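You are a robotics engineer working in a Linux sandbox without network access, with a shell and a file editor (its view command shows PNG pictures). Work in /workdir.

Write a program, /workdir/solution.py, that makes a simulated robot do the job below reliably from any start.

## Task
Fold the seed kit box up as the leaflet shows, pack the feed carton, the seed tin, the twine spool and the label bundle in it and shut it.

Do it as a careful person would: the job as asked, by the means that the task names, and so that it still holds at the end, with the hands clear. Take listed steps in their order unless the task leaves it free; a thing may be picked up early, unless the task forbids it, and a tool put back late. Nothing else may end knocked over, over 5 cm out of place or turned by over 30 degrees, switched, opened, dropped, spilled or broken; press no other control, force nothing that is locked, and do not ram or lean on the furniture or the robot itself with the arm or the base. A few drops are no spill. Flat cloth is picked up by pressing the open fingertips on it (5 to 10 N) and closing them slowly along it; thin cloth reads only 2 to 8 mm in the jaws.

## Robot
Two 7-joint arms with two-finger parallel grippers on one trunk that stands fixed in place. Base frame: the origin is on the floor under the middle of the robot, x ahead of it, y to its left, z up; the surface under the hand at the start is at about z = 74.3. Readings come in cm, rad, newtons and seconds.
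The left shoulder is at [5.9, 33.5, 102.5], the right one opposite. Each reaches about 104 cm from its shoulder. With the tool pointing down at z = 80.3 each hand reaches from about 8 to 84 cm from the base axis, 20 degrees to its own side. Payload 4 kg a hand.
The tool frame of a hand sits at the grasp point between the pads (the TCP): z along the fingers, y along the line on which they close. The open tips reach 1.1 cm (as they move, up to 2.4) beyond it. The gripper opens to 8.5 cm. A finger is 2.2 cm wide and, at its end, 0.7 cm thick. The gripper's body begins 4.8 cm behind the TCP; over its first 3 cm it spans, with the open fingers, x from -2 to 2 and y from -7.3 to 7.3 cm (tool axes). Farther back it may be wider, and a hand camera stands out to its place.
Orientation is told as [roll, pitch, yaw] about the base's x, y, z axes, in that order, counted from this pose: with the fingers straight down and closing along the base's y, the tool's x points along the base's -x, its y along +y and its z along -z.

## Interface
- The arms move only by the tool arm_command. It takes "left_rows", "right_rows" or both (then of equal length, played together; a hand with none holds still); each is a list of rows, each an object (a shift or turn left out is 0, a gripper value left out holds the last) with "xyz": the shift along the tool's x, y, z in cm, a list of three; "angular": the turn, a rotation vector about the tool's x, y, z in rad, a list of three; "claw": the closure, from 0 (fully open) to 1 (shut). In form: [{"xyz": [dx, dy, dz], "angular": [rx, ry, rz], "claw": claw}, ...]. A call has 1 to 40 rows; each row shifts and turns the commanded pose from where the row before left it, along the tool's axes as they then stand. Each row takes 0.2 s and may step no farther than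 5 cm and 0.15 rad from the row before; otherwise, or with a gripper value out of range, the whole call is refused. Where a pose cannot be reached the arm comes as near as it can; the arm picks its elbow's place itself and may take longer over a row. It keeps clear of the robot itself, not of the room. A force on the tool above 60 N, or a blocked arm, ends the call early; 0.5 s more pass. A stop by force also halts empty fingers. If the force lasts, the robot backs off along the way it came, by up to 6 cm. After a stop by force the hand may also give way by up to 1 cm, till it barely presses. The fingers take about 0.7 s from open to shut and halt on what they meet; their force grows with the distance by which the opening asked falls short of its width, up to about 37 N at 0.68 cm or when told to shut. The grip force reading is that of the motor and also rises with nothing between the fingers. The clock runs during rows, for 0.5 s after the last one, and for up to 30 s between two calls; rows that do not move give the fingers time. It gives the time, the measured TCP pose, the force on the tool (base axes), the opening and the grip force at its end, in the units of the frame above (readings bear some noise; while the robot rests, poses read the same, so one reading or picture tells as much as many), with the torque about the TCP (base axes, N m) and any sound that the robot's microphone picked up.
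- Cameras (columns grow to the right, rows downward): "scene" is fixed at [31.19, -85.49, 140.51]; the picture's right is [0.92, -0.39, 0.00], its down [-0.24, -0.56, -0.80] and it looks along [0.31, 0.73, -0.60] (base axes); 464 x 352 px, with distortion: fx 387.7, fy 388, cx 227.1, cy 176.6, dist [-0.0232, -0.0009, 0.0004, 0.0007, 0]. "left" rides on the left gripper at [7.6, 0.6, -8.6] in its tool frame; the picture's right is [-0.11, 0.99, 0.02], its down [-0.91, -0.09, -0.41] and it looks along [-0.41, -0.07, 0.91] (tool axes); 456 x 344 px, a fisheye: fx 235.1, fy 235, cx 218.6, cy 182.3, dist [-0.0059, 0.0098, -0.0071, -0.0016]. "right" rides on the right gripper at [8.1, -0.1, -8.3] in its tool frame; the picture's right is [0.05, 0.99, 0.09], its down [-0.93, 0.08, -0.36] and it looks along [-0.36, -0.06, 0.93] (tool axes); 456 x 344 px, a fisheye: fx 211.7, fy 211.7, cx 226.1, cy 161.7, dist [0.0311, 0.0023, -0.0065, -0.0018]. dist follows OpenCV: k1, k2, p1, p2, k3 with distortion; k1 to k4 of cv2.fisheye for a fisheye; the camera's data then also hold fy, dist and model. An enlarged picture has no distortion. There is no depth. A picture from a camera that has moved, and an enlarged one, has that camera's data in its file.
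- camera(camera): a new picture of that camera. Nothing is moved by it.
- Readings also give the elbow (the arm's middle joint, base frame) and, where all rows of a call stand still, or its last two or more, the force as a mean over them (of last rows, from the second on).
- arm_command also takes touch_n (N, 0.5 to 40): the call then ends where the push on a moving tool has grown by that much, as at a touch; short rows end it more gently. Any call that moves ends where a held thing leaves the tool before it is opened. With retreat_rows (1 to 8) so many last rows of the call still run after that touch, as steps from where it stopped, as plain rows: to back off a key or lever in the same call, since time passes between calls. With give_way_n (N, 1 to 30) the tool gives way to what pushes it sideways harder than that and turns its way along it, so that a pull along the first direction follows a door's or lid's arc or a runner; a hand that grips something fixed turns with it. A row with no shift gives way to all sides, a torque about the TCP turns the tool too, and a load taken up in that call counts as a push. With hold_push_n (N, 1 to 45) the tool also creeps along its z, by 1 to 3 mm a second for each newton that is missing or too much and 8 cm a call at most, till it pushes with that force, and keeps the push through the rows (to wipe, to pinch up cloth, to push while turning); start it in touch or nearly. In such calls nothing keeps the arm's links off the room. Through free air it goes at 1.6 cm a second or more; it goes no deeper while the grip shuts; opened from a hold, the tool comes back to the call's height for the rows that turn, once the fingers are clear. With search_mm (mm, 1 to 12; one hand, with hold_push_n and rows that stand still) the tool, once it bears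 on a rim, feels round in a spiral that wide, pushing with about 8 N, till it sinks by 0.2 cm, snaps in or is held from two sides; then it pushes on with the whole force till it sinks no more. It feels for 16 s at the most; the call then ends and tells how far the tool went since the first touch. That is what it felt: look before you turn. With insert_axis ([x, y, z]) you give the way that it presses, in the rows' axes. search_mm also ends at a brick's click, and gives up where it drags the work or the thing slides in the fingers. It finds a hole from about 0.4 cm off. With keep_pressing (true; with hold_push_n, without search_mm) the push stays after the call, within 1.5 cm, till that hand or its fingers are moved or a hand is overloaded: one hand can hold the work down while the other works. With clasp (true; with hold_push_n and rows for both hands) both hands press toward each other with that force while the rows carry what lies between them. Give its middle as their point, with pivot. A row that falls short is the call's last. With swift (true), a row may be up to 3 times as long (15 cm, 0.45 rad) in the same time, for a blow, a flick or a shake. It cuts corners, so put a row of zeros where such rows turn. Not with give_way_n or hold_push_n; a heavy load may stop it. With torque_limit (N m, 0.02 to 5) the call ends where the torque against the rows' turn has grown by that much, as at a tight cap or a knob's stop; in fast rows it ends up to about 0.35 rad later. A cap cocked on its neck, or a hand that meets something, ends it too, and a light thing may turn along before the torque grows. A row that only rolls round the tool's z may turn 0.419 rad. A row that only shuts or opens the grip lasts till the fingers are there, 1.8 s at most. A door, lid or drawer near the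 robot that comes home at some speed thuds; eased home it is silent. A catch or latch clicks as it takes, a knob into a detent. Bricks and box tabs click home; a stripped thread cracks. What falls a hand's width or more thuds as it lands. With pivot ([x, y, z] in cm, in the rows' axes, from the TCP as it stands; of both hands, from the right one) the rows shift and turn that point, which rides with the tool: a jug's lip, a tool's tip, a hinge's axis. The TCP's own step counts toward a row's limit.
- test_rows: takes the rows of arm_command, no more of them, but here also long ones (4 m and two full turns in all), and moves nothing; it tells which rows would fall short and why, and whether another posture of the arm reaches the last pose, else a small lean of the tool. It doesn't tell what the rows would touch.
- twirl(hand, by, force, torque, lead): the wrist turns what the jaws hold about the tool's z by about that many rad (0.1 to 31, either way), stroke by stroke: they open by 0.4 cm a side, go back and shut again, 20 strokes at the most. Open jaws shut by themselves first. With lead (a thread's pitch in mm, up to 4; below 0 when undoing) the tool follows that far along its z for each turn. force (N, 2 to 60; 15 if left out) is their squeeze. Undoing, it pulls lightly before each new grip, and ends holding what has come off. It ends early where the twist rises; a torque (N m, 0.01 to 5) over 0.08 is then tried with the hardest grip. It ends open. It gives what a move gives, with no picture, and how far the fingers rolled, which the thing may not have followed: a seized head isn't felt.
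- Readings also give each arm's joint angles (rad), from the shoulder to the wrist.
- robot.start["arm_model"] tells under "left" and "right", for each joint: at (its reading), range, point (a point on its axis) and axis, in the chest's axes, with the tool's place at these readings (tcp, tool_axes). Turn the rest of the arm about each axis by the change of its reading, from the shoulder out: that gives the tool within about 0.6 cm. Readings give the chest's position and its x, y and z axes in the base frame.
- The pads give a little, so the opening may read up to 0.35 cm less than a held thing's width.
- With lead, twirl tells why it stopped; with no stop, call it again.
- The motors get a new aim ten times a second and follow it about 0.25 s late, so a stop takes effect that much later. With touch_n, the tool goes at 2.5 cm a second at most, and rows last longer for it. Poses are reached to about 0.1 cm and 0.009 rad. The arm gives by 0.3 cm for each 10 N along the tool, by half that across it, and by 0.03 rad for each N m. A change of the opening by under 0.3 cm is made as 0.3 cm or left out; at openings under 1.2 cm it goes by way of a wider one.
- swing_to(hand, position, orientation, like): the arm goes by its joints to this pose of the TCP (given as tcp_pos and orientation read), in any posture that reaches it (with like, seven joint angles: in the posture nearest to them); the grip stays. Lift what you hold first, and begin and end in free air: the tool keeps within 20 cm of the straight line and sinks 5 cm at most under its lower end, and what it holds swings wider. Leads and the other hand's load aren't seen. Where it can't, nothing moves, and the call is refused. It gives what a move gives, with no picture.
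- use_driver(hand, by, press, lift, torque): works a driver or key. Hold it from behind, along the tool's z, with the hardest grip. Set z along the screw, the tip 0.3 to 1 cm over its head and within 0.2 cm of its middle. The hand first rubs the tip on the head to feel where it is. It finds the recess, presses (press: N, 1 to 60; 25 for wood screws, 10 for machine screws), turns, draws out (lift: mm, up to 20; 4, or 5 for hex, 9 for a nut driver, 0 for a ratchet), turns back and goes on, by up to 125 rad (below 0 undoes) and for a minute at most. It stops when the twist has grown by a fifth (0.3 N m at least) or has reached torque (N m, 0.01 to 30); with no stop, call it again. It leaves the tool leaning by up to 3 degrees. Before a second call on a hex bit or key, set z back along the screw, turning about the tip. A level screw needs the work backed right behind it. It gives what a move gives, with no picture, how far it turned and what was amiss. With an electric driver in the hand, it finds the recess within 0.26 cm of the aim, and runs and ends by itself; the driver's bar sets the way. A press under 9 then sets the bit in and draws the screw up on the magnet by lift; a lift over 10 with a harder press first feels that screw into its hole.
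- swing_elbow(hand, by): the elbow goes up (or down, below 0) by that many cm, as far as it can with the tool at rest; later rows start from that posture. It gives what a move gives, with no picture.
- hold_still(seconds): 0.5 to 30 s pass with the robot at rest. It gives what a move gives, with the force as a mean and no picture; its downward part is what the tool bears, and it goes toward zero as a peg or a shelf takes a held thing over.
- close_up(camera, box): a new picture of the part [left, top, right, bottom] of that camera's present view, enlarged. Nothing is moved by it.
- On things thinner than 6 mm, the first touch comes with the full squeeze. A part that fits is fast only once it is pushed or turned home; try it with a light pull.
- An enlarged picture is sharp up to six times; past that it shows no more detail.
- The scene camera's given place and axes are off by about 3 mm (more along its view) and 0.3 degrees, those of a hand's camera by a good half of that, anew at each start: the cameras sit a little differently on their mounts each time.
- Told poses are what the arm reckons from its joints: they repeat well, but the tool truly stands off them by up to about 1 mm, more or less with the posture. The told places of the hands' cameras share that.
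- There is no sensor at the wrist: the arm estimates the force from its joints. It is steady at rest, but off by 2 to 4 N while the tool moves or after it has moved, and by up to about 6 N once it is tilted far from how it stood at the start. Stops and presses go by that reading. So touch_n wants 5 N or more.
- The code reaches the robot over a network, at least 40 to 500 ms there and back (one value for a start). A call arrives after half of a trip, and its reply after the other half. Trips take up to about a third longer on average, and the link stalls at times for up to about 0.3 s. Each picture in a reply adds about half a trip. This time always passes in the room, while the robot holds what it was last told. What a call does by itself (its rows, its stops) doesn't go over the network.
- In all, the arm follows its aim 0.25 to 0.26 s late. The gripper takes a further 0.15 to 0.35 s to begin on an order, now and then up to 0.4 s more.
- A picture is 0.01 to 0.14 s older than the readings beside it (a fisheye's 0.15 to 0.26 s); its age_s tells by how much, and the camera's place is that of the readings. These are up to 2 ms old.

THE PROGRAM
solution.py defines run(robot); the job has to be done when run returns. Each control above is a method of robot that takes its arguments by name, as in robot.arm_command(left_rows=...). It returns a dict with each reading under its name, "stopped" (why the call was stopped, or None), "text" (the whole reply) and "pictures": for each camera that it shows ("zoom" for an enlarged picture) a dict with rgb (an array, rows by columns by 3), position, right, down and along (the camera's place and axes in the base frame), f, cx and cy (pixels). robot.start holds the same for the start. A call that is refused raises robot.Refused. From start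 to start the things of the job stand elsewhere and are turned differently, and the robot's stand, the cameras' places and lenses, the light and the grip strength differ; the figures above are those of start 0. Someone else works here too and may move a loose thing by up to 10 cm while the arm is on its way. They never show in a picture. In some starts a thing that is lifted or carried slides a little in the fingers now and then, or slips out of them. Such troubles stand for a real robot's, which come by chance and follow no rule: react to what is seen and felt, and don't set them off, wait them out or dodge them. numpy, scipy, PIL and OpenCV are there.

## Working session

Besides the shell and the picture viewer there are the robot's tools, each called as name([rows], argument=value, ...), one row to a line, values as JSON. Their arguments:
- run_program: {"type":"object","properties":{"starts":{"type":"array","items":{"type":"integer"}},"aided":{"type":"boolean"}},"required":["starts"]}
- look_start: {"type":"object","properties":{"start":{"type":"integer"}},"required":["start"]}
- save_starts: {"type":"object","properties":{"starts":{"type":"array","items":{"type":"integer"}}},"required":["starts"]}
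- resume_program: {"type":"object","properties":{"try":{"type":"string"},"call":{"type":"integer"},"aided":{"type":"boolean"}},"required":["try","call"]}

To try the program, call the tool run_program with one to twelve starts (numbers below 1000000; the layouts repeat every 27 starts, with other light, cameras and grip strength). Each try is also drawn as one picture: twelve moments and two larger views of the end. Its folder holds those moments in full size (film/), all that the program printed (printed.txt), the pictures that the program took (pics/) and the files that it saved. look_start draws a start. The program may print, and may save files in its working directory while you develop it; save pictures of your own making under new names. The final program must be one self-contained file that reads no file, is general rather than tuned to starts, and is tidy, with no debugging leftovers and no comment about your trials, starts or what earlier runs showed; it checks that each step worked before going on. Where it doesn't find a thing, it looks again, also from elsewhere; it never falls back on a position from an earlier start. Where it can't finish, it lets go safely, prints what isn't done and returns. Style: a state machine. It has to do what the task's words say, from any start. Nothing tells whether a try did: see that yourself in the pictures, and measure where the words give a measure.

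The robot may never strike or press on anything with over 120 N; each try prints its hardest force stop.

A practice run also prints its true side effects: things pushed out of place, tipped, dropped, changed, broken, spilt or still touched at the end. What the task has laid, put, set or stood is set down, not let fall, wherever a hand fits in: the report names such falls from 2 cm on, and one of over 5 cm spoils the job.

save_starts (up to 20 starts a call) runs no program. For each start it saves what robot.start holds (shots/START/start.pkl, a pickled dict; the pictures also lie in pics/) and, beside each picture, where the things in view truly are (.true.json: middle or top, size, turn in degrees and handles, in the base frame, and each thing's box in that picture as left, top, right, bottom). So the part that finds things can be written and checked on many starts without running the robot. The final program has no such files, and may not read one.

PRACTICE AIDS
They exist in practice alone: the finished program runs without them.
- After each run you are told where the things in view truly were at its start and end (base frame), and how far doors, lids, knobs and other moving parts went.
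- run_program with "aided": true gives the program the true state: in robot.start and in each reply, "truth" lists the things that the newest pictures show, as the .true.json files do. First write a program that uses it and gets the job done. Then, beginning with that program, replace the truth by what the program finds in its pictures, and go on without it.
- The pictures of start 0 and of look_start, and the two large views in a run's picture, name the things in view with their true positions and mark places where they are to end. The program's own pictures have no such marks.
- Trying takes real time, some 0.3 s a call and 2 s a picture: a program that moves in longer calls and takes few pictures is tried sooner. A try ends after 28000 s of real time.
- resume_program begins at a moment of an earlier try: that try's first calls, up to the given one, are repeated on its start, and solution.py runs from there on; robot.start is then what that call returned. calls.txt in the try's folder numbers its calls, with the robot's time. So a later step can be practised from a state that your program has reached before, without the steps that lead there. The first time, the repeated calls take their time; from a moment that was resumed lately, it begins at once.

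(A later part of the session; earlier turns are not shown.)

```bash
cd /workdir && cat src/a_model.py src/d_arms.py src/e_poses.py
```

```text
"""Folds the seed kit box as its leaflet shows, packs it and shuts it.

Lengths are in cm and angles in degrees.  The box frame has its origin on the table under the
middle of the base: u points to the roll-over front wall, v to the robot's side and z up.
"""
import re
from collections import Counter, namedtuple
from contextlib import suppress
from enum import Enum

import cv2
import numpy as np
from scipy import ndimage
from scipy.optimize import least_squares
from scipy.spatial.transform import Rotation

U, V, Z = np.eye(3)
HANDS = ("left", "right")
TABLE_HEIGHT = 74                     # roughly; the survey measures it


def sin(angle):
    return np.sin(np.radians(angle))


def cos(angle):
    return np.cos(np.radians(angle))


def wrap(angle):
    return (angle + 180) % 360 - 180


def bearing(vector):
    return np.degrees(np.arctan2(vector[1], vector[0]))


def spin(axis, angle):
    return Rotation.from_rotvec(np.radians(angle) * axis).as_matrix()


def ray(angle):
    """The direction that rises from +u by this angle."""
    return cos(angle) * U + sin(angle) * Z


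class Setback(Exception):
    """A step did not work out."""


class Slip(Setback):
    """A thing has left the fingers."""


# ---------------------------------------------------------------------------- the box

HALF = 0.135                          # half the card's thickness
BASE_U, BASE_V = 8.16, 9.65           # the creases round the base
EAR_U, WING_V = 7.83, 9.21            # the creases of the ears and of the wings
WALL, WALL_TOP, LID = 5.3, 0.69, 15.28
RIM = WALL + 2 * HALF


def band(u0, u1, v0, v1):
    return [(u0, -v0), (u1, -v1), (u1, v1), (u0, v0)]


def die_line():
    """For each panel: its parent, the way it points when flat, its crease and its outline."""
    panels = {
        "base": (None, U, 0, band(-BASE_U, BASE_U, BASE_V, BASE_V)),
        "front": ("base", U, BASE_U, band(BASE_U, 13.46, 9.7, 9.7)),
        "top": ("front", U, 13.46, band(13.46, 14.15, 9.4, 9.4)),
        "inner": ("top", U, 14.15, band(14.15, 19.2, 9.35, 9.05)),
        "back": ("base", -U, BASE_U, band(-BASE_U, -13.47, 9.7, 9.7)),
        "lid": ("back", -U, 13.47, band(-13.47, -28.75, WING_V, WING_V)),
        "flap": ("lid", -U, 28.75, band(-28.75, -33.2, 8.75, 7.55)),
    }
    side = np.array([(-EAR_U, BASE_V), (EAR_U, BASE_V), (EAR_U, 14.97), (-EAR_U, 14.97)])
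    ear = np.array([(EAR_U, 9.95), (13.75, 9.95), (13.75, 13.8), (11.8, 14.8), (EAR_U, 14.8)])
    wing = np.array([(14.1, WING_V), (14.25, 10), (14.9, 11), (16.1, 12.1), (17.5, 12.95),
                     (19, 13.7), (26.3, 13.7), (28.05, WING_V)])
    for s in (-1, 1):
        panels["side", s] = ("base", s * V, BASE_V, side * (1, s))
        panels["front ear", s] = (("side", s), U, EAR_U, ear * (1, s))
        panels["back ear", s] = (("side", s), -U, EAR_U, ear * (-1, s))
        panels["wing", s] = ("lid", s * V, WING_V, wing * (-1, s))
    return panels


PANELS = die_line()


class Box:
    """Where the box is and how far its creases are folded."""

    def __init__(self, origin, heading, folds):
        self.origin, self.heading, self.folds = np.array(origin, float), heading, folds
        self.mirror = 1 if sin(heading) > 0 else -1
        self.axes = spin(Z, heading) * (1, self.mirror, 1)

    def moved(self, x, y, heading):
        return Box((x, y, self.origin[2]), heading, self.folds)

    def to_base(self, points):
        return self.origin + np.asarray(points, float) @ self.axes.T

    def from_base(self, points):
        return (points - self.origin) @ self.axes

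    def place(self, pose):
        """A pose of the box frame in the base frame."""
        return pose._replace(tip=None if pose.tip is None else self.to_base(pose.tip),
                             axes=None if pose.axes is None else self.axes @ pose.axes * (1, self.mirror, 1))

    def folded(self, changes):
        return Box(self.origin, self.heading, {**self.folds, **changes})

    def gap_to(self, other):
        """The farthest that a corner of the base lies from its place in the other box."""
        corners = np.pad(PANELS["base"][3], ((0, 0), (0, 1)))
        return np.linalg.norm(self.to_base(corners) - other.to_base(corners), axis=1).max()

    def slabs(self):
        """The corners of both faces of each panel, in the box frame."""
        frames, slabs = {None: (np.eye(3), np.zeros(3))}, {}
        for name, (parent, way, crease, outline) in PANELS.items():
            turn = spin(np.cross(way, Z), self.folds.get(name, 0))
            pivot = crease * way + HALF * Z
            axes, shift = frames[parent]
            axes, shift = frames[name] = axes @ turn, shift + axes @ (pivot - turn @ pivot)
            faces = np.array([[(u, v, z) for u, v in outline] for z in (0, 2 * HALF)])
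            slabs[name] = faces @ axes.T + shift
        return slabs



# ---------------------------------------------------------------------------- moving

TIP, WIDE = 2.4, 8.5                  # how far the shut fingers reach beyond the TCP; full opening
FOREHAND, REACH = 33.4, 72.0          # from the fingertips to the wrist; from there to the shoulder
DOWN = np.diag([-1.0, 1.0, -1.0])
SIDES = {"left": 1, "right": -1}


class Pose(namedtuple("Pose", "tip axes gap", defaults=(None, None, None))):
    """Where the shut fingertips would be, the tool's axes and the opening; None leaves one as it is."""

    def opened(self, gap):
        return self._replace(gap=gap)

    def shifted(self, by):
        return self._replace(tip=np.add(self.tip, by))

    def backed(self, by):
        return self.shifted(-by * self.axes[:, 2])

    def turned(self, axis, angle, pivot):
        turn = spin(axis, angle)
        return Pose(pivot + turn @ np.subtract(self.tip, pivot), turn @ self.axes, self.gap)


def tool(yaw, lean_u=0, lean_v=0):
    """Fingers down, the camera toward +v at yaw 0, the wrist leaning toward +u and toward +v."""
    return spin(U, -lean_v) @ spin(V, lean_u) @ spin(Z, yaw - 90) @ DOWN


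def upright(camera):
    """Fingers down in the base frame, with the camera at this bearing from them."""
    return spin(Z, camera + 180) @ DOWN


def corner_drop(axes):
    """How far the lowest corner of the shut fingertips lies below their middle."""
    return 1.05 * abs(axes[2, 0]) + 0.4 * abs(axes[2, 1])


def shortening(gap):
    """How far the fingertips draw back as they open."""
    return 5.69 - np.sqrt(5.715 ** 2 - (gap / 2 - 0.49) ** 2)


def row_between(old, new):
    row = {"xyz": ((new.backed(TIP).tip - old.backed(TIP).tip) @ old.axes).tolist(),
           "angular": Rotation.from_matrix(old.axes.T @ new.axes).as_rotvec().tolist()}
    return row if new.gap is None else {**row, "claw": float(np.clip(1 - new.gap / WIDE, 0, 1))}


class Arms:
    """Takes the hands through poses in the base frame."""

    def __init__(self, robot):
        self.robot, self.reply, self.clicks = robot, robot.start, 0
        chest = np.array(robot.start["chest position"])
        self.shoulders = {hand: chest + (5.9, 33.5 * side, 0) for hand, side in SIDES.items()}
        self.aims = {hand: self.measured(hand) for hand in HANDS}

    def measured(self, hand):
        axes = Rotation.from_euler("xyz", self.reply[hand + "_orientation"]).as_matrix() @ DOWN
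        return Pose(self.reply[hand + "_tcp_pos"] + TIP * axes[:, 2], axes, self.reply[hand + "_grip_width"])

    def within_reach(self, hand, pose):
        """The pose, leant toward the shoulder as far as the arm's length calls for."""
        axis = np.cross(Z, self.shoulders[hand] - pose.tip)
        for lean in range(40):
            leant = pose.turned(axis / np.linalg.norm(axis), lean, pose.tip)
            if np.linalg.norm(leant.backed(FOREHAND).tip - self.shoulders[hand]) < REACH:
                break
        return leant

    def plan(self, paths, step, turn):
        """Cuts the hands' paths side by side into steps of at most this shift and turn."""
        steps = {hand: [self.aims[hand]] for hand in paths}
        for leg in range(max(map(len, paths.values()))):
            legs, count = {}, 1
            for hand, path in paths.items():
                start, goal = steps[hand][-1], path[leg] if leg < len(path) else Pose()
                goal = self.within_reach(hand, Pose(start.tip if goal.tip is None else np.asarray(goal.tip),
                                                    start.axes if goal.axes is None else goal.axes, goal.gap))
                shift = goal.tip - start.tip
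                twist = Rotation.from_matrix(start.axes.T @ goal.axes).as_rotvec(degrees=True)
                legs[hand] = start, shift, twist, goal.gap
                count = max(count, np.linalg.norm(shift) / step, np.linalg.norm(twist) / turn)
            for hand, (start, shift, twist, gap) in legs.items():
                for share in np.linspace(0, 1, int(np.ceil(count)) + 1)[1:]:
                    change = Rotation.from_rotvec(share * twist, degrees=True).as_matrix()
                    steps[hand].append(Pose(start.tip + share * shift, start.axes @ change, gap))
        return steps

    def move(self, paths, step=3.0, turn=7.5, rest=0, touch=None, loaded=False):
        """Runs the paths and rests some rows; gives False where the touch asked for ended them."""
        steps = {hand: poses + [poses[-1].opened(None)] * rest for hand, poses in self.plan(paths, step, turn).items()}
        options = {"touch_n": touch} if touch else {}
        for first in range(0, max(map(len, steps.values())) - 1, 40):
            rows = {hand + "_rows": list(map(row_between, poses[first:], poses[first + 1:first + 41]))
                    for hand, poses in steps.items()}
            self.reply = self.robot.arm_command(**rows, **options)
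            text, stopped = self.reply["text"], self.reply["stopped"]
            self.clicks += sum(line.count("click") for line in text.splitlines() if line.startswith("heard"))
            short = "out of reach" in text or "short by" in text
            if not short and not stopped:
                continue
            before, self.aims = self.aims, {hand: self.measured(hand) for hand in HANDS}
            if short:
                raise Setback("an arm fell short")
            if "left the tool" not in stopped:
                if touch:
                    return False
                raise Setback(stopped)
            if loaded:
                raise Slip("the thing has slipped out of the fingers")
            # Card that has merely lost touch with a pad is no reason to stop.
            row = first + int(re.search(r"\d+|$", stopped).group() or 1)
            remainder = {hand: steps[hand][row:] if hand in steps else [before[hand].opened(None)] for hand in HANDS}
            return self.move(remainder, step, turn, touch=touch)
        self.aims = {**self.aims, **{hand: poses[-1].opened(None) for hand, poses in steps.items()}}
        return True

    def wait(self, seconds):
        self.reply = self.robot.hold_still(seconds=seconds)

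    def unflip(self, hand):
        """Swings an arm whose wrist has gone over backward into its usual posture."""
        if self.reply[hand + "_joint angles"][5] > 0:
            return
        self.move({hand: [Pose(np.array([*self.aims[hand].tip[:2], 98]))]})
        self.reply = self.robot.swing_to(hand=hand, position=[40, 26 * SIDES[hand], 104], orientation=[0, 0, np.pi],
                                         like=[0.2, 0.2, 0, 1.7, 0, 1.2, 0])
        self.aims = {hand: self.measured(hand) for hand in HANDS}

    def raise_elbows(self):
        for hand in HANDS:
            self.reply = self.robot.swing_elbow(hand=hand, by=40)


# ---------------------------------------------------------------------------- poses in the box frame

FAR, NEAR = -1, 1
ON_FRONT_WALL = Pose((7.82, 0, 2.6), tool(180))
REAR_CREASE, FRONT_CREASE = -BASE_U * U, (BASE_U + HALF) * U


def resting(u, v, z, axes):
    """Shut fingertips with their lowest corner at the level z."""
    return Pose((u, v, z + corner_drop(axes)), axes, 0)


def by_edge(point, axes, way):
    """Shut fingertips with their narrow edge that faces this way at the point."""
    return Pose(point - 1.05 * axes[:, 0] * np.sign(axes[:, 0] @ way), axes, 0)


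def by_finger(point, axes, gap, way):
    """Open jaws with the tip of the finger that lies this way at the point."""
    return Pose(point - gap / 2 * axes[:, 1] * np.sign(axes[:, 1] @ way), axes, gap).backed(-shortening(gap))


def facing(wrist, jaws, camera):
    """The tool's axes from the way to the wrist, the jaws' line and roughly the camera's side."""
    x = np.cross(wrist, jaws)
    x *= np.sign(x @ camera) / np.linalg.norm(x)
    return np.column_stack([x, np.cross(x, wrist), -wrist])


def biting(edge, axes, gap):
    """Slanted jaws astride a raised edge, which lies nearer to the lower finger."""
    lower = -axes[:, 1] * np.sign(axes[2, 1])
    inward = np.cross(lower, U) * np.sign(lower[1])
    return Pose(edge + 1.7 * inward - 1.1 * lower, axes, gap)


def on_side(side, angle, u, lean, yaw, grip, lift=0.4):
    """Pinching a side wall that stands at this angle, grip cm from its crease."""
    return Pose((u, side * (BASE_V + grip * cos(angle)), lift + grip * sin(angle)),
                tool(yaw, lean, side * (90 - angle)))


def on_ear(end, side, angle, grip):
    """Pinching an ear of a side that leans out a little; end is 1 at the front and -1 at the back."""
    crease = np.array([end * EAR_U, side * BASE_V, 0.2])
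    pose = Pose(crease + (end * grip, 0, 2.7), tool(180 + 90 * end * side))
    return pose.turned(Z, -end * side * angle, crease).turned(U, -6 * side, crease)


def inner_wall_point(front, top, inner, along):
    """A point on the outer face of the inner wall while the three front creases have these angles."""
    total = front + top + inner
    return (BASE_U * U + HALF * Z + WALL * ray(front) + WALL_TOP * ray(front + top)
            + along * ray(total) + HALF * ray(total - 90))


def rolling_path():
    """How a fingertip raises the front wall and rolls the inner wall over the ears."""
    path = [by_edge((u, 0, z), tool(270, 28), -U) for u, z in ((16.2, 4.6), (14.2, 6.7), (12.4, 8), (10.3, 8.9))]
    for *folds, along in ((86, 6, 6, 3.4), (91, 16, 12, 4.0), (91, 30, 12, 4.5)):
        outward = ray(sum(folds) - 90)
        path.append(Pose(inner_wall_point(*folds, along) + 1.05 * abs(sin(sum(folds) - 140)) * outward,
                         tool(270, 40)))
    for folds in ((91, 48, 12), (86, 55, 12), (86, 70, 12), (86, 80, 16), (88, 82, 30), (89, 84, 45), (90, 84, 62)):
        pose = by_edge(inner_wall_point(*folds, 3.7), tool(270, np.interp(sum(folds), (150, 240), (40, 5))), U)
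        path.append(pose.turned(U, np.interp(sum(folds), (150, 220), (0, 15)), pose.tip))
    return [pose.shifted(-3 * V) for pose in path]


def lid_point(back, lid, along):
    return REAR_CREASE + HALF * Z + WALL * ray(180 - back) + along * ray(180 - back - lid)


def on_lid(back, lid, along, lean, clear=0):
    """Shut fingertips against the outside of the lid, or this far clear of it."""
    axes, outward = tool(90, -lean), ray(270 - back - lid)
    return Pose(lid_point(back, lid, along) + (HALF + clear + 1.05 * abs(outward @ axes[:, 0])) * outward, axes, 0)


def on_wing(side, angle, back):
    """Pinching a wing from the lid's free end."""
    along, out = ray(180 - back), side * cos(angle) * V + sin(angle) * ray(90 - back)
    return Pose(lid_point(back, 0, 11.8) + side * WING_V * V + 3.4 * out,
                facing(cos(60) * out + sin(60) * along, np.cross(along, out), -side * out))


def on_flap(angle, back):
    """Pinching the flap of the open lid."""
    out = ray(180 - back - angle)
    return Pose(lid_point(back, 0, LID) + 2 * V + 2.4 * out,
                facing(cos(35) * out + sin(35) * V, np.cross(V, out), -V))


def astride_flap(lid, flap, clear=0):
    """Half-open jaws over the lid's front corner, one fingertip against the flap."""
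    point = lid_point(89, lid, LID) + 2.7 * ray(91 - lid - flap) + (HALF + clear) * ray(181 - lid - flap)
    return by_finger(point, tool(180, 25), 4.8, U)
```

```bash
cd /workdir && cat src/f_job.py
```

```text
# ---------------------------------------------------------------------------- the job

SIDE_PANELS = {(name, side) for name in ("side", "front ear", "back ear") for side in (FAR, NEAR)}
LID_PANELS = {"back", "lid", "flap", ("wing", FAR), ("wing", NEAR)}
ONE_PLY, THREE_PLY = (0.15, 0.7), (0.7, 1.3)
LID_REST = 37                         # the back wall's angle under the weight of the open lid


class Job:
    """What is known of the table, and the moves that the states share."""

    def __init__(self, robot):
        self.robot, self.arms = robot, Arms(robot)
        self.mounts, self.tones = dict.fromkeys(HANDS, np.zeros(6)), dict.fromkeys(HANDS)
        self.box = self.edge = self.table = self.bare = None
        self.views, self.items, self.packed = [], {}, set()
        self.handled = set()          # panels that have been bent, whether or not their fold is finished
        self.loaded = None            # the hand that holds one of the things

    def go(self, front=None, back=None, **options):
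        """Moves the hands at the box's front and back through poses in the box frame."""
        paths = zip(HANDS[::self.box.mirror], (front, back))
        return self.arms.move({hand: [self.box.place(pose) for pose in path] for hand, path in paths if path},
                              **options)

    def hand(self, role):
        return HANDS[::self.box.mirror][role == "back"]

    def view(self, hand, reply=None):
        picture = (reply or self.robot.camera(camera=hand))["pictures"][hand]
        return View(hand, picture, self.arms.measured(hand), self.mounts[hand], self.tones[hand])

    def overview(self, stands):
        """Pictures of both cameras from high above the table."""
        views = []
        for x, y in stands:
            self.arms.move({hand: [Pose((x, y * side, 106), upright(0), WIDE)] for hand, side in SIDES.items()},
                           rest=2)
            views += [self.view(hand) for hand in HANDS]
        return views

    def look(self):
        """Finds the box anew from above."""
        for hand in HANDS:
            self.arms.unflip(hand)
        self.go([Pose((10, 0, 22), tool(180), WIDE), Pose((9, 0, 22), tool(90))],
                [Pose((-22, 0, 24), tool(180), WIDE), Pose(None, tool(270))], rest=2)
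        self.views = [self.view(hand) for hand in HANDS]
        self.go([Pose(None, tool(180))], [Pose(None, tool(180))])
        self.arms.raise_elbows()
        folds = self.box.folds
        skip = {name for name in SIDE_PANELS if ("side", name[1]) in self.handled and "front" not in folds}
        if "back" in self.handled:
            skip |= LID_PANELS
        if "front" in self.handled and "front" not in folds:
            skip |= {"front", "top", "inner"}
        box, agreement = fit_box(self.views, self.box, skip)
        if agreement < 0.6:
            rough = search_box(self.views, self.box, self.box.heading + np.arange(-40, 41, 4), 14)
            box, agreement = max((box, agreement), fit_box(self.views, rough, skip), key=lambda fit: fit[1])
        if agreement < 0.35:
            raise Setback("the box does not look as it should")
        self.box = box

    def gauge(self, name, angles):
        """Which of these angles of a crease suits the last look best; 0 if it has not been touched."""
        if name not in self.handled:
            return 0
        return likeliest(self.views, [self.box.folded({name: angle}) for angle in angles]).folds[name]

    def lies_flat(self, name):
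        """Whether the last look shows both the card and the edges of this panel unfolded."""
        flat = self.box.folded({name: 0})
        matches = [match_outline(view, flat, set(PANELS) - {name}, 0.6) for view in self.views]
        edges_seen = sum(2 * len(match[0]) - match[3] for match in matches) >= 0
        return edges_seen and likeliest(self.views, [self.box, flat]) is flat

    def confirm(self, changes, along_with=()):
        """Looks whether these creases have taken their folds, and notes them if so."""
        before = {name: angle for name, angle in self.box.folds.items() if name not in changes}
        self.box = self.box.folded({**changes, **dict(along_with)})
        try:
            self.look()
            if any(map(self.lies_flat, changes)):
                raise Setback("the fold has not held")
        except Setback:
            self.box.folds = before
            raise

    def pinch(self, role, thickness=ONE_PLY):
        self.go(**{role: [Pose(gap=0)]}, rest=5)
        self.check_grip(role, thickness)

    def check_grip(self, role, thickness=ONE_PLY):
        for seconds in (2, 6, 15):
            if self.arms.measured(self.hand(role)).gap > thickness[1]:
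                self.arms.wait(seconds)
        if not thickness[0] < self.arms.measured(self.hand(role)).gap < thickness[1]:
            raise Setback("the fingers do not hold the card")

    def crease(self, role, poses, seconds):
        """Bends a pinched panel well past its place and holds it there, since card springs back."""
        self.go(**{role: poses}, step=1)
        self.arms.wait(seconds)
        self.check_grip(role)

    def release(self, role, pose, gap=3):
        self.go(**{role: [Pose(gap=gap)]}, rest=3)
        self.go(**{role: [pose.backed(8)]})

    def carry(self, role, pose, box):
        """Slides the box to a new place by the wall that is pinched."""
        self.box = box
        self.go(**{role: [pose]}, step=0.8, turn=2.5)

    def at_edge(self):
        """The place where the blank's near side juts out over the table's edge."""
        y = 3 * self.box.mirror
        edge = np.polyval(self.edge, y)
        return self.box.moved(min(edge + np.interp(edge, (28, 33), (8.5, 7.5)), 49.5), y,
                              90 * self.box.mirror - np.degrees(np.arctan(self.edge[0])))

    def at_work(self, margin=0.7):
        """The place straight before the robot where the base lies wholly on the table."""
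        y = 3 * self.box.mirror
        edge = np.polyval(self.edge, (y - BASE_U, y + BASE_U)).max()
        return self.box.moved(max(49, edge + BASE_V + margin), y, 90 * self.box.mirror)

    def let_go(self):
        """Sets down what is held, opens the fingers and draws both hands clear."""
        arms = self.arms
        if self.loaded:
            tip = arms.aims[self.loaded].tip
            with suppress(Setback):
                arms.move({self.loaded: [Pose(np.array([*tip[:2], self.table.z + 0.3]))]}, step=0.5, touch=6)
            self.loaded = None
        for hand in sorted(HANDS, key=lambda hand: -arms.aims[hand].tip[2]):
            pose = arms.measured(hand)
            clear = pose.opened(None).backed(8)
            for goal in (Pose(gap=pose.gap + 2.5 if pose.gap > 0.1 else 0), clear,
                         clear.shifted(max(0, 97 - clear.tip[2]) * Z)):
                with suppress(Setback):
                    arms.move({hand: [goal]}, step=1.5, rest=3)

    def find_items(self, views, names):
        self.table = table_grid(self.box.origin[2], 0.4)
        card = self.table.fill(self.box.to_base(slab) for slab in self.box.slabs().values())
        on_table = self.table.points[..., 0] > np.polyval(self.edge, self.table.points[..., 1])
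        self.bare = bare_table(views, self.table) | (self.table.distance(card) < 1.5) & on_table
        for name in names:
            self.items[name] = find_item(name, views, self.box, table_grid(self.table.z + KINDS[name].height, 0.2))
        for gaps in self.gaps_to_items().values():
            self.bare |= (gaps < 1.5) & on_table

    def search_items(self, names):
        """Looks all over the table for these things, if need be also from other places."""
        for stands in (((65, 28), (44, 26)), ((62, 46), (40, 46)), ((60, 14), (42, 14))):
            self.find_items(self.overview(stands), names)
            names = [name for name in names if self.items[name] is None]
            if not names:
                return
        raise Setback(f"the {names[0]} is nowhere to be seen")

    def gaps_to_items(self):
        return {name: np.linalg.norm(self.table.points[..., :2] - seen.middle[:2], axis=2) - KINDS[name].radius
                for name, seen in self.items.items() if seen}

    def clearance(self, name):
        """For each cell of the table, how far it is from anything but this thing and flat card."""
        upstanding = self.table.fill(self.box.to_base(slab) for slab in self.box.slabs().values()
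                                     if slab[..., 2].max() > 1)
        others = [gaps for other, gaps in self.gaps_to_items().items() if other != name]
        return np.min([self.table.distance(~self.bare | upstanding), *others], axis=0)

    def in_box(self, point):
        return "front" in self.box.folds and (np.abs(self.box.from_base(point)[:2]) < (BASE_U, BASE_V)).all()

    def hover(self, name, hand=None):
        """Brings a hand over the thing and looks at it closely; gives that hand."""
        for _ in range(4):
            if self.items[name] is None:
                self.search_items([name])
            middle = self.items[name].middle
            if hand is None or middle[1] * SIDES[hand] < -12:
                hand = HANDS[int(middle[1] < 0)]
            other = HANDS[hand == "left"]
            above = Pose(middle + (-6, 0, 10), upright(0), WIDE)
            self.arms.move({hand: [above.shifted(10 * Z), above],
                            other: [Pose((44, 32 * SIDES[other], self.table.z + 24), upright(0))]}, rest=2)
            seen = self.items[name] = find_item(name, [self.view(hand)], self.box, Grid(middle, (16, 16), 0.08))
            if seen and np.linalg.norm(seen.middle - middle) < 2:
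                return hand
            self.rise(hand)
        raise Setback(f"the {name} is not where it was seen")

    def rise(self, hand):
        """Takes a hand straight up, above everything on the table."""
        pose = self.arms.aims[hand].opened(None)
        high = pose.shifted((self.table.z + 22 - pose.tip[2]) * Z)
        self.arms.move({hand: [high, Pose(None, upright(0))]})

    def pick(self, name):
        """Takes a thing gently by its sides; gives the hand."""
        hand = self.hover(name)
        seen, kind = self.items[name], KINDS[name]
        gap, across = min(seen.width + (1 if self.in_box(seen.middle) else 2), WIDE), seen.across
        if kind.length == kind.width:
            room = self.clearance(name)
            across = max(sorted(range(0, 180, 15), key=lambda way: abs(way - 90)), key=lambda way: min(
                4, *self.table.read(room, seen.middle + np.outer((-6, -4, 4, 6), spin(Z, way) @ U))))
        arm = bearing(seen.middle - self.arms.shoulders[hand])
        axes = upright(arm + wrap(2 * (across + 90 - arm)) / 2)
        grasp = self.arms.within_reach(hand, Pose(seen.middle - (kind.height - 0.5) * Z, axes, gap))
        grasp = grasp.shifted((gap / 2 * abs(grasp.axes[2, 1]) - shortening(seen.width)) * Z)
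        self.arms.move({hand: [grasp.shifted(10 * Z), grasp.backed(5)]}, rest=2)
        now = find_item(name, [self.view(hand)], self.box, Grid(seen.middle, (16, 16), 0.08))
        if now and np.linalg.norm(now.middle - seen.middle) > 1.6:
            self.items[name] = now
            raise Setback(f"the {name} has been moved")
        if not self.arms.move({hand: [grasp]}, step=0.5, touch=8):
            raise Setback(f"a finger came down on something by the {name}")
        for squeeze in (0.6, 0.95):
            self.arms.move({hand: [Pose(gap=seen.width - squeeze)]}, rest=6)
            if self.arms.reply[hand + "_grasp_force"] > 6:
                return hand
        raise Setback(f"the fingers have missed the {name}")

    def transfer(self, name, goal, jaws=None):
        """Sets a thing down on the goal, if asked with the jaws along a bearing; gives the hand."""
        hand = self.loaded = self.pick(name)
        grasp, width = self.arms.aims[hand], self.arms.measured(hand).gap
        top = KINDS[name].height * Z
        foot = self.items[name].middle - top
        turn = 0 if jaws is None else wrap(2 * (jaws - bearing(grasp.axes[:, 1]))) / 2
        twist = wrap(bearing(grasp.axes[:, 0]) - bearing(goal - self.arms.shoulders[hand])) + turn
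        if abs(twist) > 120:
            turn -= 180 * np.sign(twist)
        halfway, down = (grasp.turned(Z, share * turn, foot).shifted(share * (goal - foot)) for share in (0.5, 1))
        behind = self.box.from_base(foot)[0] < -5 and not self.in_box(foot)
        height = 3 if not self.box.folds else 19 if behind else 6.8
        path = [pose.shifted(height * Z) for pose in (grasp, halfway, down)]
        try:
            self.arms.move({hand: [grasp.backed(2.5), *path, down.shifted(2.8 * Z)]}, step=2, loaded=True)
            self.arms.move({hand: [down.shifted(-0.1 * Z)]}, step=0.4, touch=6, loaded=True)
        except Slip:
            self.loaded = None
            raise
        finally:
            tip = self.arms.measured(hand).tip
            self.items[name] = self.items[name]._replace(middle=np.array([*tip[:2], goal[2]]) + top)
        self.arms.move({hand: [Pose(gap=width + 0.9)]}, rest=4)
        self.loaded = None
        self.arms.move({hand: [down.backed(7)]}, step=2)
        self.rise(hand)
        return hand
```

```bash
cd /workdir && cat src/g_states.py
```

```text
# ---------------------------------------------------------------------------- the states

class State(Enum):
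    SURVEY = "find the blank and the things"
    MAKE_ROOM = "put the things out of the blank's way"
    SLIDE = "draw the blank to the table's edge"
    FAR_SIDE = "fold the far side up"
    NEAR_SIDE = "fold the near side up"
    FRONT_EARS = "turn the front ears in"
    BACK_EARS = "turn the back ears in"
    FRONT_WALL = "roll the front wall over the ears"
    LATCH = "press the tabs into their slots"
    BACK_WALL = "fold the back wall up"
    WINGS = "fold the lid's wings"
    FLAP = "fold the lid's flap"
    PACK = "pack the things"
    SHUT = "shut the lid"
    DONE = "nothing"


def survey(job):
    """Finds the blank, the table's height and edge and the things, and calibrates the cameras."""
    arms = job.arms
    views = [job.view(hand) for hand in HANDS]
    arms.move({hand: [Pose((45, 26 * side, 106), upright(-90 * side))] for hand, side in SIDES.items()})
    views += job.overview(((42, 24), (65, 28)) if job.box is None else ((46, 14), (62, 16)))
    for first in (0, 1):
        learn_tones(views[first::2])
    rough = search_box(views[2:], Box((54, 0, TABLE_HEIGHT), 90, {}), range(0, 360, 4), 22)
    job.tones = {hand: learn_tones(views[first::2], rough) for first, hand in enumerate(HANDS)}
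    job.box, agreement = fit_box(views, rough, free_height=True)
    if agreement < 0.35:
        raise Setback("no flat blank is to be seen")
    x, y, z = job.box.origin
    arms.move({"left": [Pose((x - 4, y + 4, z + 2), upright(0), 0)], "right": [Pose((45, -30, z + 25))]})
    if arms.move({"left": [Pose((x - 4, y + 4, z - 1.5))]}, step=0.15, touch=6):
        raise Setback("the table is not where it seemed")
    job.box.origin[2] = arms.measured("left").tip[2] - 2 * HALF
    arms.move({hand: [Pose((x - 2, y - 5 * job.box.mirror + 14 * side, z + 22), upright(0), WIDE)]
               for hand, side in SIDES.items()}, rest=2)
    views += [job.view(hand) for hand in HANDS]
    if fit_box(views[-2:], job.box)[1] < 0.35:
        raise Setback("the blank has been moved")
    job.mounts = calibrate(views, job.box)
    job.box = fit_box(views[-2:], job.box)[0]
    job.edge = find_table_edge(views[2:6], job.box)
    job.find_items(views[2:6], KINDS)
    return State.MAKE_ROOM


def make_room(job):
    """Puts aside the things that the blank would run into."""
    missing = [name for name in KINDS if job.items[name] is None]
    if missing:
        job.search_items(missing)
    stops = [(*box.origin[:2], job.box.heading + wrap(box.heading - job.box.heading))
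             for box in (job.box, job.at_edge(), job.at_work())]
    places = np.vstack([np.linspace(*stops[:2], 12), np.linspace(*stops[1:], 6)])
    slabs, cells = job.box.slabs().values(), job.table.points
    lane = job.table.distance(job.table.fill(job.box.moved(*place).to_base(slab) for place in places for slab in slabs))
    for name, kind in KINDS.items():
        middle = job.items[name].middle
        if job.table.read(lane, middle[None])[0] < kind.radius + 2:
            stretch = np.linalg.norm((cells - job.arms.shoulders[HANDS[int(middle[1] < 0)]])[..., :2], axis=2)
            room = np.min([lane - 3.5, job.clearance(name) - 4, 70 - stretch, stretch - 22], axis=0)
            merit = 12 * np.minimum(room, kind.radius) - np.linalg.norm(cells - middle, axis=2)
            job.transfer(name, cells.reshape(-1, 3)[merit.argmax()])
    planned = job.box
    job.look()
    if job.box.gap_to(planned) > 2:
        raise Setback("the blank has been moved")
    return State.SLIDE


def slide(job):
    """Draws the blank to the table's edge with a fingertip in each notch behind the back ears."""
    swapped = job.box.mirror * wrap(job.box.heading) > 97
    sides = dict(zip(HANDS[::job.box.mirror], (FAR, NEAR) if swapped else (NEAR, FAR)))

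    def fingertip(hand, u, v, z):
        axes = tool(180 + 20 * sides[hand], 14 if hand == job.hand("front") else 0)
        pose = job.arms.within_reach(hand, job.box.place(Pose((u, sides[hand] * v, z), axes, 0)))
        return pose.shifted(corner_drop(pose.axes) * Z)

    def both(near, far, **options):
        return job.arms.move({hand: [fingertip(hand, *point) for point in (near if side == NEAR else far)]
                              for hand, side in sides.items()}, **options)

    over, beside = [(-15.6, 13.6, 14), (-15.6, 13.6, 0.7)], [(-15.6, 13.6, -0.2)]
    near_notch, far_notch = [(-14.95, 12.65, -0.2)], [(-14.8, 12.3, -0.2)]
    both(over, over, step=2)
    both(beside + near_notch, beside + far_notch, step=0.4)
    job.box = job.at_edge()
    both(near_notch, far_notch, step=0.8, turn=2.3)
    both([(-15.4, 13.6, 0), (-15.4, 13.6, 1.5), (-12, 8, 1.5), (-12, 8, 0)], far_notch, step=1.5)
    both([(-12, 8, 0), (-12, 8, 3), (-15, 13, 16)], [(-15.4, 13.6, 0), (-15.4, 13.6, 3), (-15, 13, 16)], step=1.5)
    job.go([Pose((8, 13 * sides[job.hand("front")], 20))])
    job.look()
    if job.box.gap_to(job.at_edge()) > 3:
        raise Setback("the blank has not come along")
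    return State.FAR_SIDE


def fold_far_side(job):
    """Tips the blank over the table's edge, bites the raised far side and folds it up."""
    def wall(angle):
        return on_side(FAR, angle, 0, 30, 90, 3.3)

    name = ("side", FAR)
    standing = job.gauge(name, (40, 60, 85))
    if standing:
        job.go([wall(max(standing, 60)).backed(8).opened(WIDE), wall(max(standing, 60))])
    elif job.box.gap_to(job.at_edge()) > 3:
        return State.MAKE_ROOM
    else:
        tilt, brink = 14, job.box.origin[0] - np.polyval(job.edge, job.box.origin[1])
        raised = np.array([0, brink + 0.3 - (brink + 15) * cos(tilt), (brink + 15) * sin(tilt)])
        bite, presser = biting(raised, tool(90, 30, -31), WIDE), resting(-3, 14.2, 2 * HALF, tool(180, -12))
        job.go([Pose((10, -8, 14), bite.axes, WIDE), bite.shifted(3 * Z), bite],
               [presser.shifted((-5, 0, 12)), presser.shifted(3 * Z), presser.shifted(0.4 * Z)])
        job.go(back=[presser.shifted(-((13.2 - brink) * sin(tilt) + 0.15) * Z)], step=0.3)
        job.go([Pose(gap=1.5)], rest=4)
        job.go(back=[presser.shifted(5 * Z), Pose((-20, 0, 14), tool(180))])
    job.pinch("front")
    job.handled.add(name)
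    job.go([wall(angle) for angle in np.linspace(max(standing, 60), 90, 3)], step=1)
    job.carry("front", wall(90), job.at_work())
    job.crease("front", [wall(angle) for angle in np.linspace(100, 147, 5)], 11)
    job.go([wall(angle) for angle in np.linspace(135, 86, 5)], step=1)
    job.release("front", wall(86))
    job.confirm({name: 86})
    return State.NEAR_SIDE


def fold_near_side(job):
    """Raises the blank's front by the far wall, bites the near side and folds it up."""
    def wall(angle):
        return on_side(NEAR, angle, 4, -15, 270, 2.8)

    name = ("side", NEAR)
    standing = job.gauge(name, (40, 60, 80))
    start, holder = wall(max(standing, 55)), on_side(FAR, 88, 2, 25, 90, 3.0, 0.2)
    job.go([holder.backed(8).opened(4.2), holder], [Pose((-12, 12, 16), tool(225), 6)])
    job.pinch("front")
    job.carry("front", holder, job.at_work())
    if standing:
        job.go(back=[start.backed(7).opened(WIDE), start])
    else:
        bite = biting(np.array([4, 14.97, 0]), tool(270, -15, 35), 6).turned(V, -15, REAR_CREASE)
        job.go([holder.shifted(0.2 * Z).turned(V, -15, REAR_CREASE)], turn=3.5)
        job.go(back=[bite.shifted((-2, -1, 8)), bite.shifted(2.5 * Z), bite], step=1.5)
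        job.go(back=[Pose(gap=2.8)], rest=4)
        job.go([holder], [start], step=0.5, turn=3)
    job.pinch("back")
    job.handled.add(name)
    job.release("front", holder)
    job.go([Pose((22, -5, 16), tool(180))])
    job.crease("back", [wall(angle) for angle in np.linspace(max(standing, 55), 135, 8)], 9)
    job.go(back=[wall(angle) for angle in np.linspace(124, 80, 5)], step=1)
    job.release("back", wall(80))
    job.confirm({name: 80})
    return State.FRONT_EARS


def fold_ears(job, kind, end, bend, rest, grip):
    """Turns in the two ears at one end while the other hand pins the base."""
    worker, helper = ("front", "back")[::end]
    pin = resting(-6 * end, 0, 2 * HALF, tool(180, -35 * end))
    job.go(**{helper: [pin.shifted(8 * Z), pin.shifted(0.4 * Z)]}, step=2)
    job.go(**{helper: [pin.shifted(-0.5 * Z)]}, step=0.4)
    for side in (FAR, NEAR):
        if (kind, side) in job.box.folds:
            continue
        start = job.gauge((kind, side), (15, 45, 75))
        bending = [on_ear(end, side, angle, grip) for angle in np.linspace(start, bend, 12)]
        easing = [on_ear(end, side, angle, grip) for angle in np.linspace(bend, rest + 3, 6)]
        job.go(**{worker: [bending[0].backed(7).opened(WIDE if start else 4.2), bending[0]]})
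        job.pinch(worker)
        job.handled.add((kind, side))
        job.crease(worker, bending, 7)
        job.go(**{worker: easing})
        job.release(worker, easing[-1], 2.5)
        job.box = job.box.folded({(kind, side): rest})
    job.go(**{helper: [pin.shifted((end, 0, 8))], worker: [Pose((14 * end, 0, 16), tool(180))]})
    job.confirm({(kind, FAR): rest, (kind, NEAR): rest})


def fold_front_ears(job):
    fold_ears(job, "front ear", 1, 140, 82, 3.7)
    return State.BACK_EARS


def fold_back_ears(job):
    fold_ears(job, "back ear", -1, 152, 90, 4.3)
    return State.FRONT_WALL


def roll_front_wall(job):
    """Raises the front wall, rolls the inner wall over the ears and squeezes the two together."""
    def wall(angle, lift=0.15):
        return on_side(NEAR, angle, -2, -22, 90, 2.8, lift)

    near, far = Pose((6.3, 4.8, 2.2), tool(180, 0, 35)), Pose((7.1, -5, 1.2), tool(180, 0, -15))
    job.go([Pose((24, 0, 12), tool(270, 28), 0), Pose((24, 0, 6)), Pose((22, 0, 4))],
           [Pose((-8, 10, 14), wall(80).axes, 4.2), wall(80).backed(7), wall(80)])
    job.pinch("back")
    job.go(back=[wall(90), wall(90, 0.4).turned(V, -14, REAR_CREASE)], turn=3.5)
    job.go([by_edge((17.8, -3, 2), tool(270, 28), -U)], step=1.5)
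    job.handled.add("front")
    job.go(back=[wall(90, -0.4)], turn=3)
    job.go(rolling_path(), step=0.5, turn=3.5)
    job.release("back", wall(88), 2.5)
    job.go(back=[Pose((-8, 20, 13), tool(90, -10, 30)), Pose((-6, 22, 13), near.axes, 5), near.backed(13), near],
           step=1.5)
    job.go(back=[near.shifted(1.3 * U).opened(0)], step=0.3, rest=8)
    # The tabs scrape over the base, which takes the grip of both hands.
    job.go([Pose((3, -6, 9)), far.backed(9).opened(4.6), far], step=1.5)
    job.go([far.shifted(0.5 * U).opened(0)], step=0.3, rest=12)
    job.check_grip("back", THREE_PLY)
    job.release("front", far.shifted(0.5 * U))
    job.release("back", near.shifted(1.3 * U))
    job.go([Pose((16, -5, 18))], [Pose((-14, 8, 18))])
    job.confirm({"front": 90}, {"top": 90, "inner": 90, ("side", FAR): 89, ("side", NEAR): 89,
                                ("front ear", FAR): 90, ("front ear", NEAR): 90})
    return State.LATCH


def latch(job):
    """Presses on the wall's top until both tabs have clicked into their slots."""
    for v in (0, 5, -5):
        if job.arms.clicks < 2:
            job.go([Pose((7.3, v, 9), tool(270), 0), Pose((7.3, v, 6))])
            job.go([Pose((7.3, v, 4.2))], step=0.3, rest=3)
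            job.go([Pose((7.3, v, 9))])
    if job.arms.clicks < 2:
        hold_front_wall(job)
        raise Setback("the tabs have not clicked home")
    job.look()
    return State.BACK_WALL


def hold_front_wall(job):
    job.go([ON_FRONT_WALL.backed(7).opened(3.4), ON_FRONT_WALL])
    job.pinch("front", THREE_PLY)


def raise_back_wall(job):
    """Tips the box forward, puts a finger under the lid and folds the back wall up by it."""
    def tipped(pose, angle):
        return pose.turned(V, angle, FRONT_CREASE)

    job.go(back=[Pose((-42, 0, 20), tool(90, -40), 0)])
    hold_front_wall(job)
    job.handled.add("back")
    job.go([tipped(ON_FRONT_WALL, angle) for angle in (13, 26, 40)])
    job.go(back=[tipped(on_lid(0, 0, 22, 110, 7), 40), tipped(on_lid(0, 0, 13, 112, 2.5), 40)])
    job.go([tipped(ON_FRONT_WALL, angle) for angle in (30, 20, 10, 0)],
           [tipped(on_lid(54 - 1.35 * angle, 0, 13, 70 + angle), angle) for angle in (30, 20, 10, 0)], step=1.5)
    job.go(back=[on_lid(66, 0, 13, 60), on_lid(78, 3, 13, 50), on_lid(90, 6, 13, 40)], step=1.5)
    job.arms.wait(8)
    job.go(back=[on_lid(70, 0, 13, 55), on_lid(54, 0, 13, 60), on_lid(36, 0, 13, 60, 1), on_lid(36, 0, 25, 55, 2),
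                 Pose((-36, 0, 26), tool(135, -20))], step=1.5)
    job.release("front", ON_FRONT_WALL)
    job.confirm({"back": LID_REST})
    return State.WINGS


def fold_wings(job):
    """Creases each wing, with the box turned so that the arm reaches round it."""
    starts = {side: job.gauge(("wing", side), (15, 50, 80)) for side in (FAR, NEAR)}
    hold_front_wall(job)
    for side, x, heading in ((FAR, 48, 74), (NEAR, 51, 105)):
        if ("wing", side) in job.box.folds:
            continue
        job.carry("front", ON_FRONT_WALL, job.box.moved(x, 3 * job.box.mirror, heading * job.box.mirror))
        start = starts[side]
        grasp = on_wing(side, start, LID_REST)
        job.go(back=[grasp.backed(9).shifted(7 * Z).opened(6.8), grasp.backed(7), grasp])
        job.pinch("back")
        job.handled.add(("wing", side))
        job.crease("back", [on_wing(side, angle, np.interp(angle, (start, 90), (LID_REST, 52)))
                            for angle in np.linspace(start, 152, 12)], 9)
        job.go(back=[on_wing(side, *angles) for angles in np.linspace((152, 52), (92, 42), 6)])
        job.release("back", on_wing(side, 90, 42), 2.5)
        job.box = job.box.folded({("wing", side): 89})
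    job.go(back=[Pose((-30, 0, 28), tool(225, -20))])
    job.release("front", ON_FRONT_WALL)
    job.confirm({("wing", FAR): 89, ("wing", NEAR): 89})
    return State.FLAP


def fold_flap(job):
    """Creases the lid's flap and puts the box in its place for packing."""
    start = job.gauge("flap", (10, 30, 55))
    hold_front_wall(job)
    grasp = on_flap(start, LID_REST)
    job.go(back=[grasp.backed(8).shifted(5 * Z).opened(6.8), grasp.backed(8), grasp])
    job.pinch("back")
    job.handled.add("flap")
    job.crease("back", [on_flap(angle, LID_REST) for angle in np.linspace(start, 100, 9)], 6)
    job.go(back=[on_flap(angle, LID_REST) for angle in np.linspace(100, 60, 5)])
    job.release("back", on_flap(60, LID_REST))
    job.carry("front", ON_FRONT_WALL, job.at_work(2))
    job.release("front", ON_FRONT_WALL)
    job.confirm({"flap": 58})
    return State.PACK


def pack(job):
    """Lays the next thing in its place in the box and looks that it lies there."""
    name = next(name for name in KINDS if name not in job.packed)
    kind = KINDS[name]
    hand = job.transfer(name, job.box.to_base((*kind.place, 2 * HALF)), bearing(job.box.axes @ kind.jaws))
    job.rise(job.hover(name, hand))
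    if not job.in_box(job.items[name].middle):
        raise Setback(f"the {name} is not in the box")
    job.look()
    job.packed.add(name)
    return State.PACK if len(job.packed) < len(KINDS) else State.SHUT


def shut(job):
    """Brings the lid over, tucks the flap in behind the front wall and pushes the lid home."""
    pin = Pose((7.7, 0, 5.2), tool(180, 50), 0)
    job.go([pin.shifted((5, 0, 9)), pin.shifted(3 * Z), pin.shifted(1.2 * Z)],
           [Pose((-36, 0, 24), tool(90, -45), 0), on_lid(36, 0, 19, 58, 3), on_lid(36, 0, 13, 58, 1.5)])
    job.go([pin], step=0.4)
    job.go(back=[on_lid(55, 0, 13, 58), on_lid(75, 3, 13, 55), on_lid(90, 8, 12, 45), on_lid(90, 30, 10, 35)],
           step=1.2)
    job.go(back=[on_lid(90, 42, 8.5, 30), on_lid(90, 52, 7.5, 27), on_lid(90, 61, 7, 25)], step=0.6)
    job.go([Pose((9, 0, 6.8)), Pose((13, 0, 8)), Pose((12, 0, 16)), Pose((7, 0, 16), tool(180, 25), 4.8),
            astride_flap(60, 58, 1.5), astride_flap(61, 64)], step=1.5)
    backstop = [by_edge((u, 0, 4), tool(90, -25), U) for u in (-9.6, -8.1)]
    job.go(back=[on_lid(90, 61, 4, 25, 1), Pose((-11, 0, 7.5)), *backstop], step=1.2)
    job.go([astride_flap(61, flap) for flap in (70, 80, 90, 106)], step=0.5)
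    job.go([astride_flap(lid, 106) for lid in (68, 77)], step=0.6)
    job.go([by_finger((2.9, 0, z), tool(180, lean), 4.8, -U) for z, lean in ((6.8, 12), (5.65, -3))],
           step=0.4, turn=3.5, rest=3)
    job.arms.wait(8)
    job.go([Pose((5, 0, 12))], [Pose((-12, 0, 4)), Pose((-16, 0, 14))], step=1.5)
    job.confirm({"lid": 90}, {"back": 90, "flap": 90})
    return State.DONE


ACTIONS = {
    State.SURVEY: survey, State.MAKE_ROOM: make_room, State.SLIDE: slide,
    State.FAR_SIDE: fold_far_side, State.NEAR_SIDE: fold_near_side,
    State.FRONT_EARS: fold_front_ears, State.BACK_EARS: fold_back_ears,
    State.FRONT_WALL: roll_front_wall, State.LATCH: latch, State.BACK_WALL: raise_back_wall,
    State.WINGS: fold_wings, State.FLAP: fold_flap, State.PACK: pack, State.SHUT: shut,
}
TRIES = 4


def run(robot):
    """Each state gives the next one.  After a setback the robot lets go, looks and tries that state again."""
    job, state = Job(robot), State.SURVEY
    setbacks, unsure = Counter(), False
    while state is not State.DONE:
        try:
            if unsure and state is not State.SURVEY:
                job.look()
            state, unsure = ACTIONS[state](job), False
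        except (Setback, robot.Refused) as trouble:
            print(f"Trying to {state.value}: {trouble}.")
            job.let_go()
            unsure = True
            setbacks[state, len(job.packed)] += 1
            if setbacks[state, len(job.packed)] == TRIES:
                states = list(ACTIONS)
                print("Not done:", "; ".join(left.value for left in states[states.index(state):]))
                print("Not packed:", ", ".join(name for name in KINDS if name not in job.packed) or "nothing")
                return
    print("The box is folded, packed and shut.")
```

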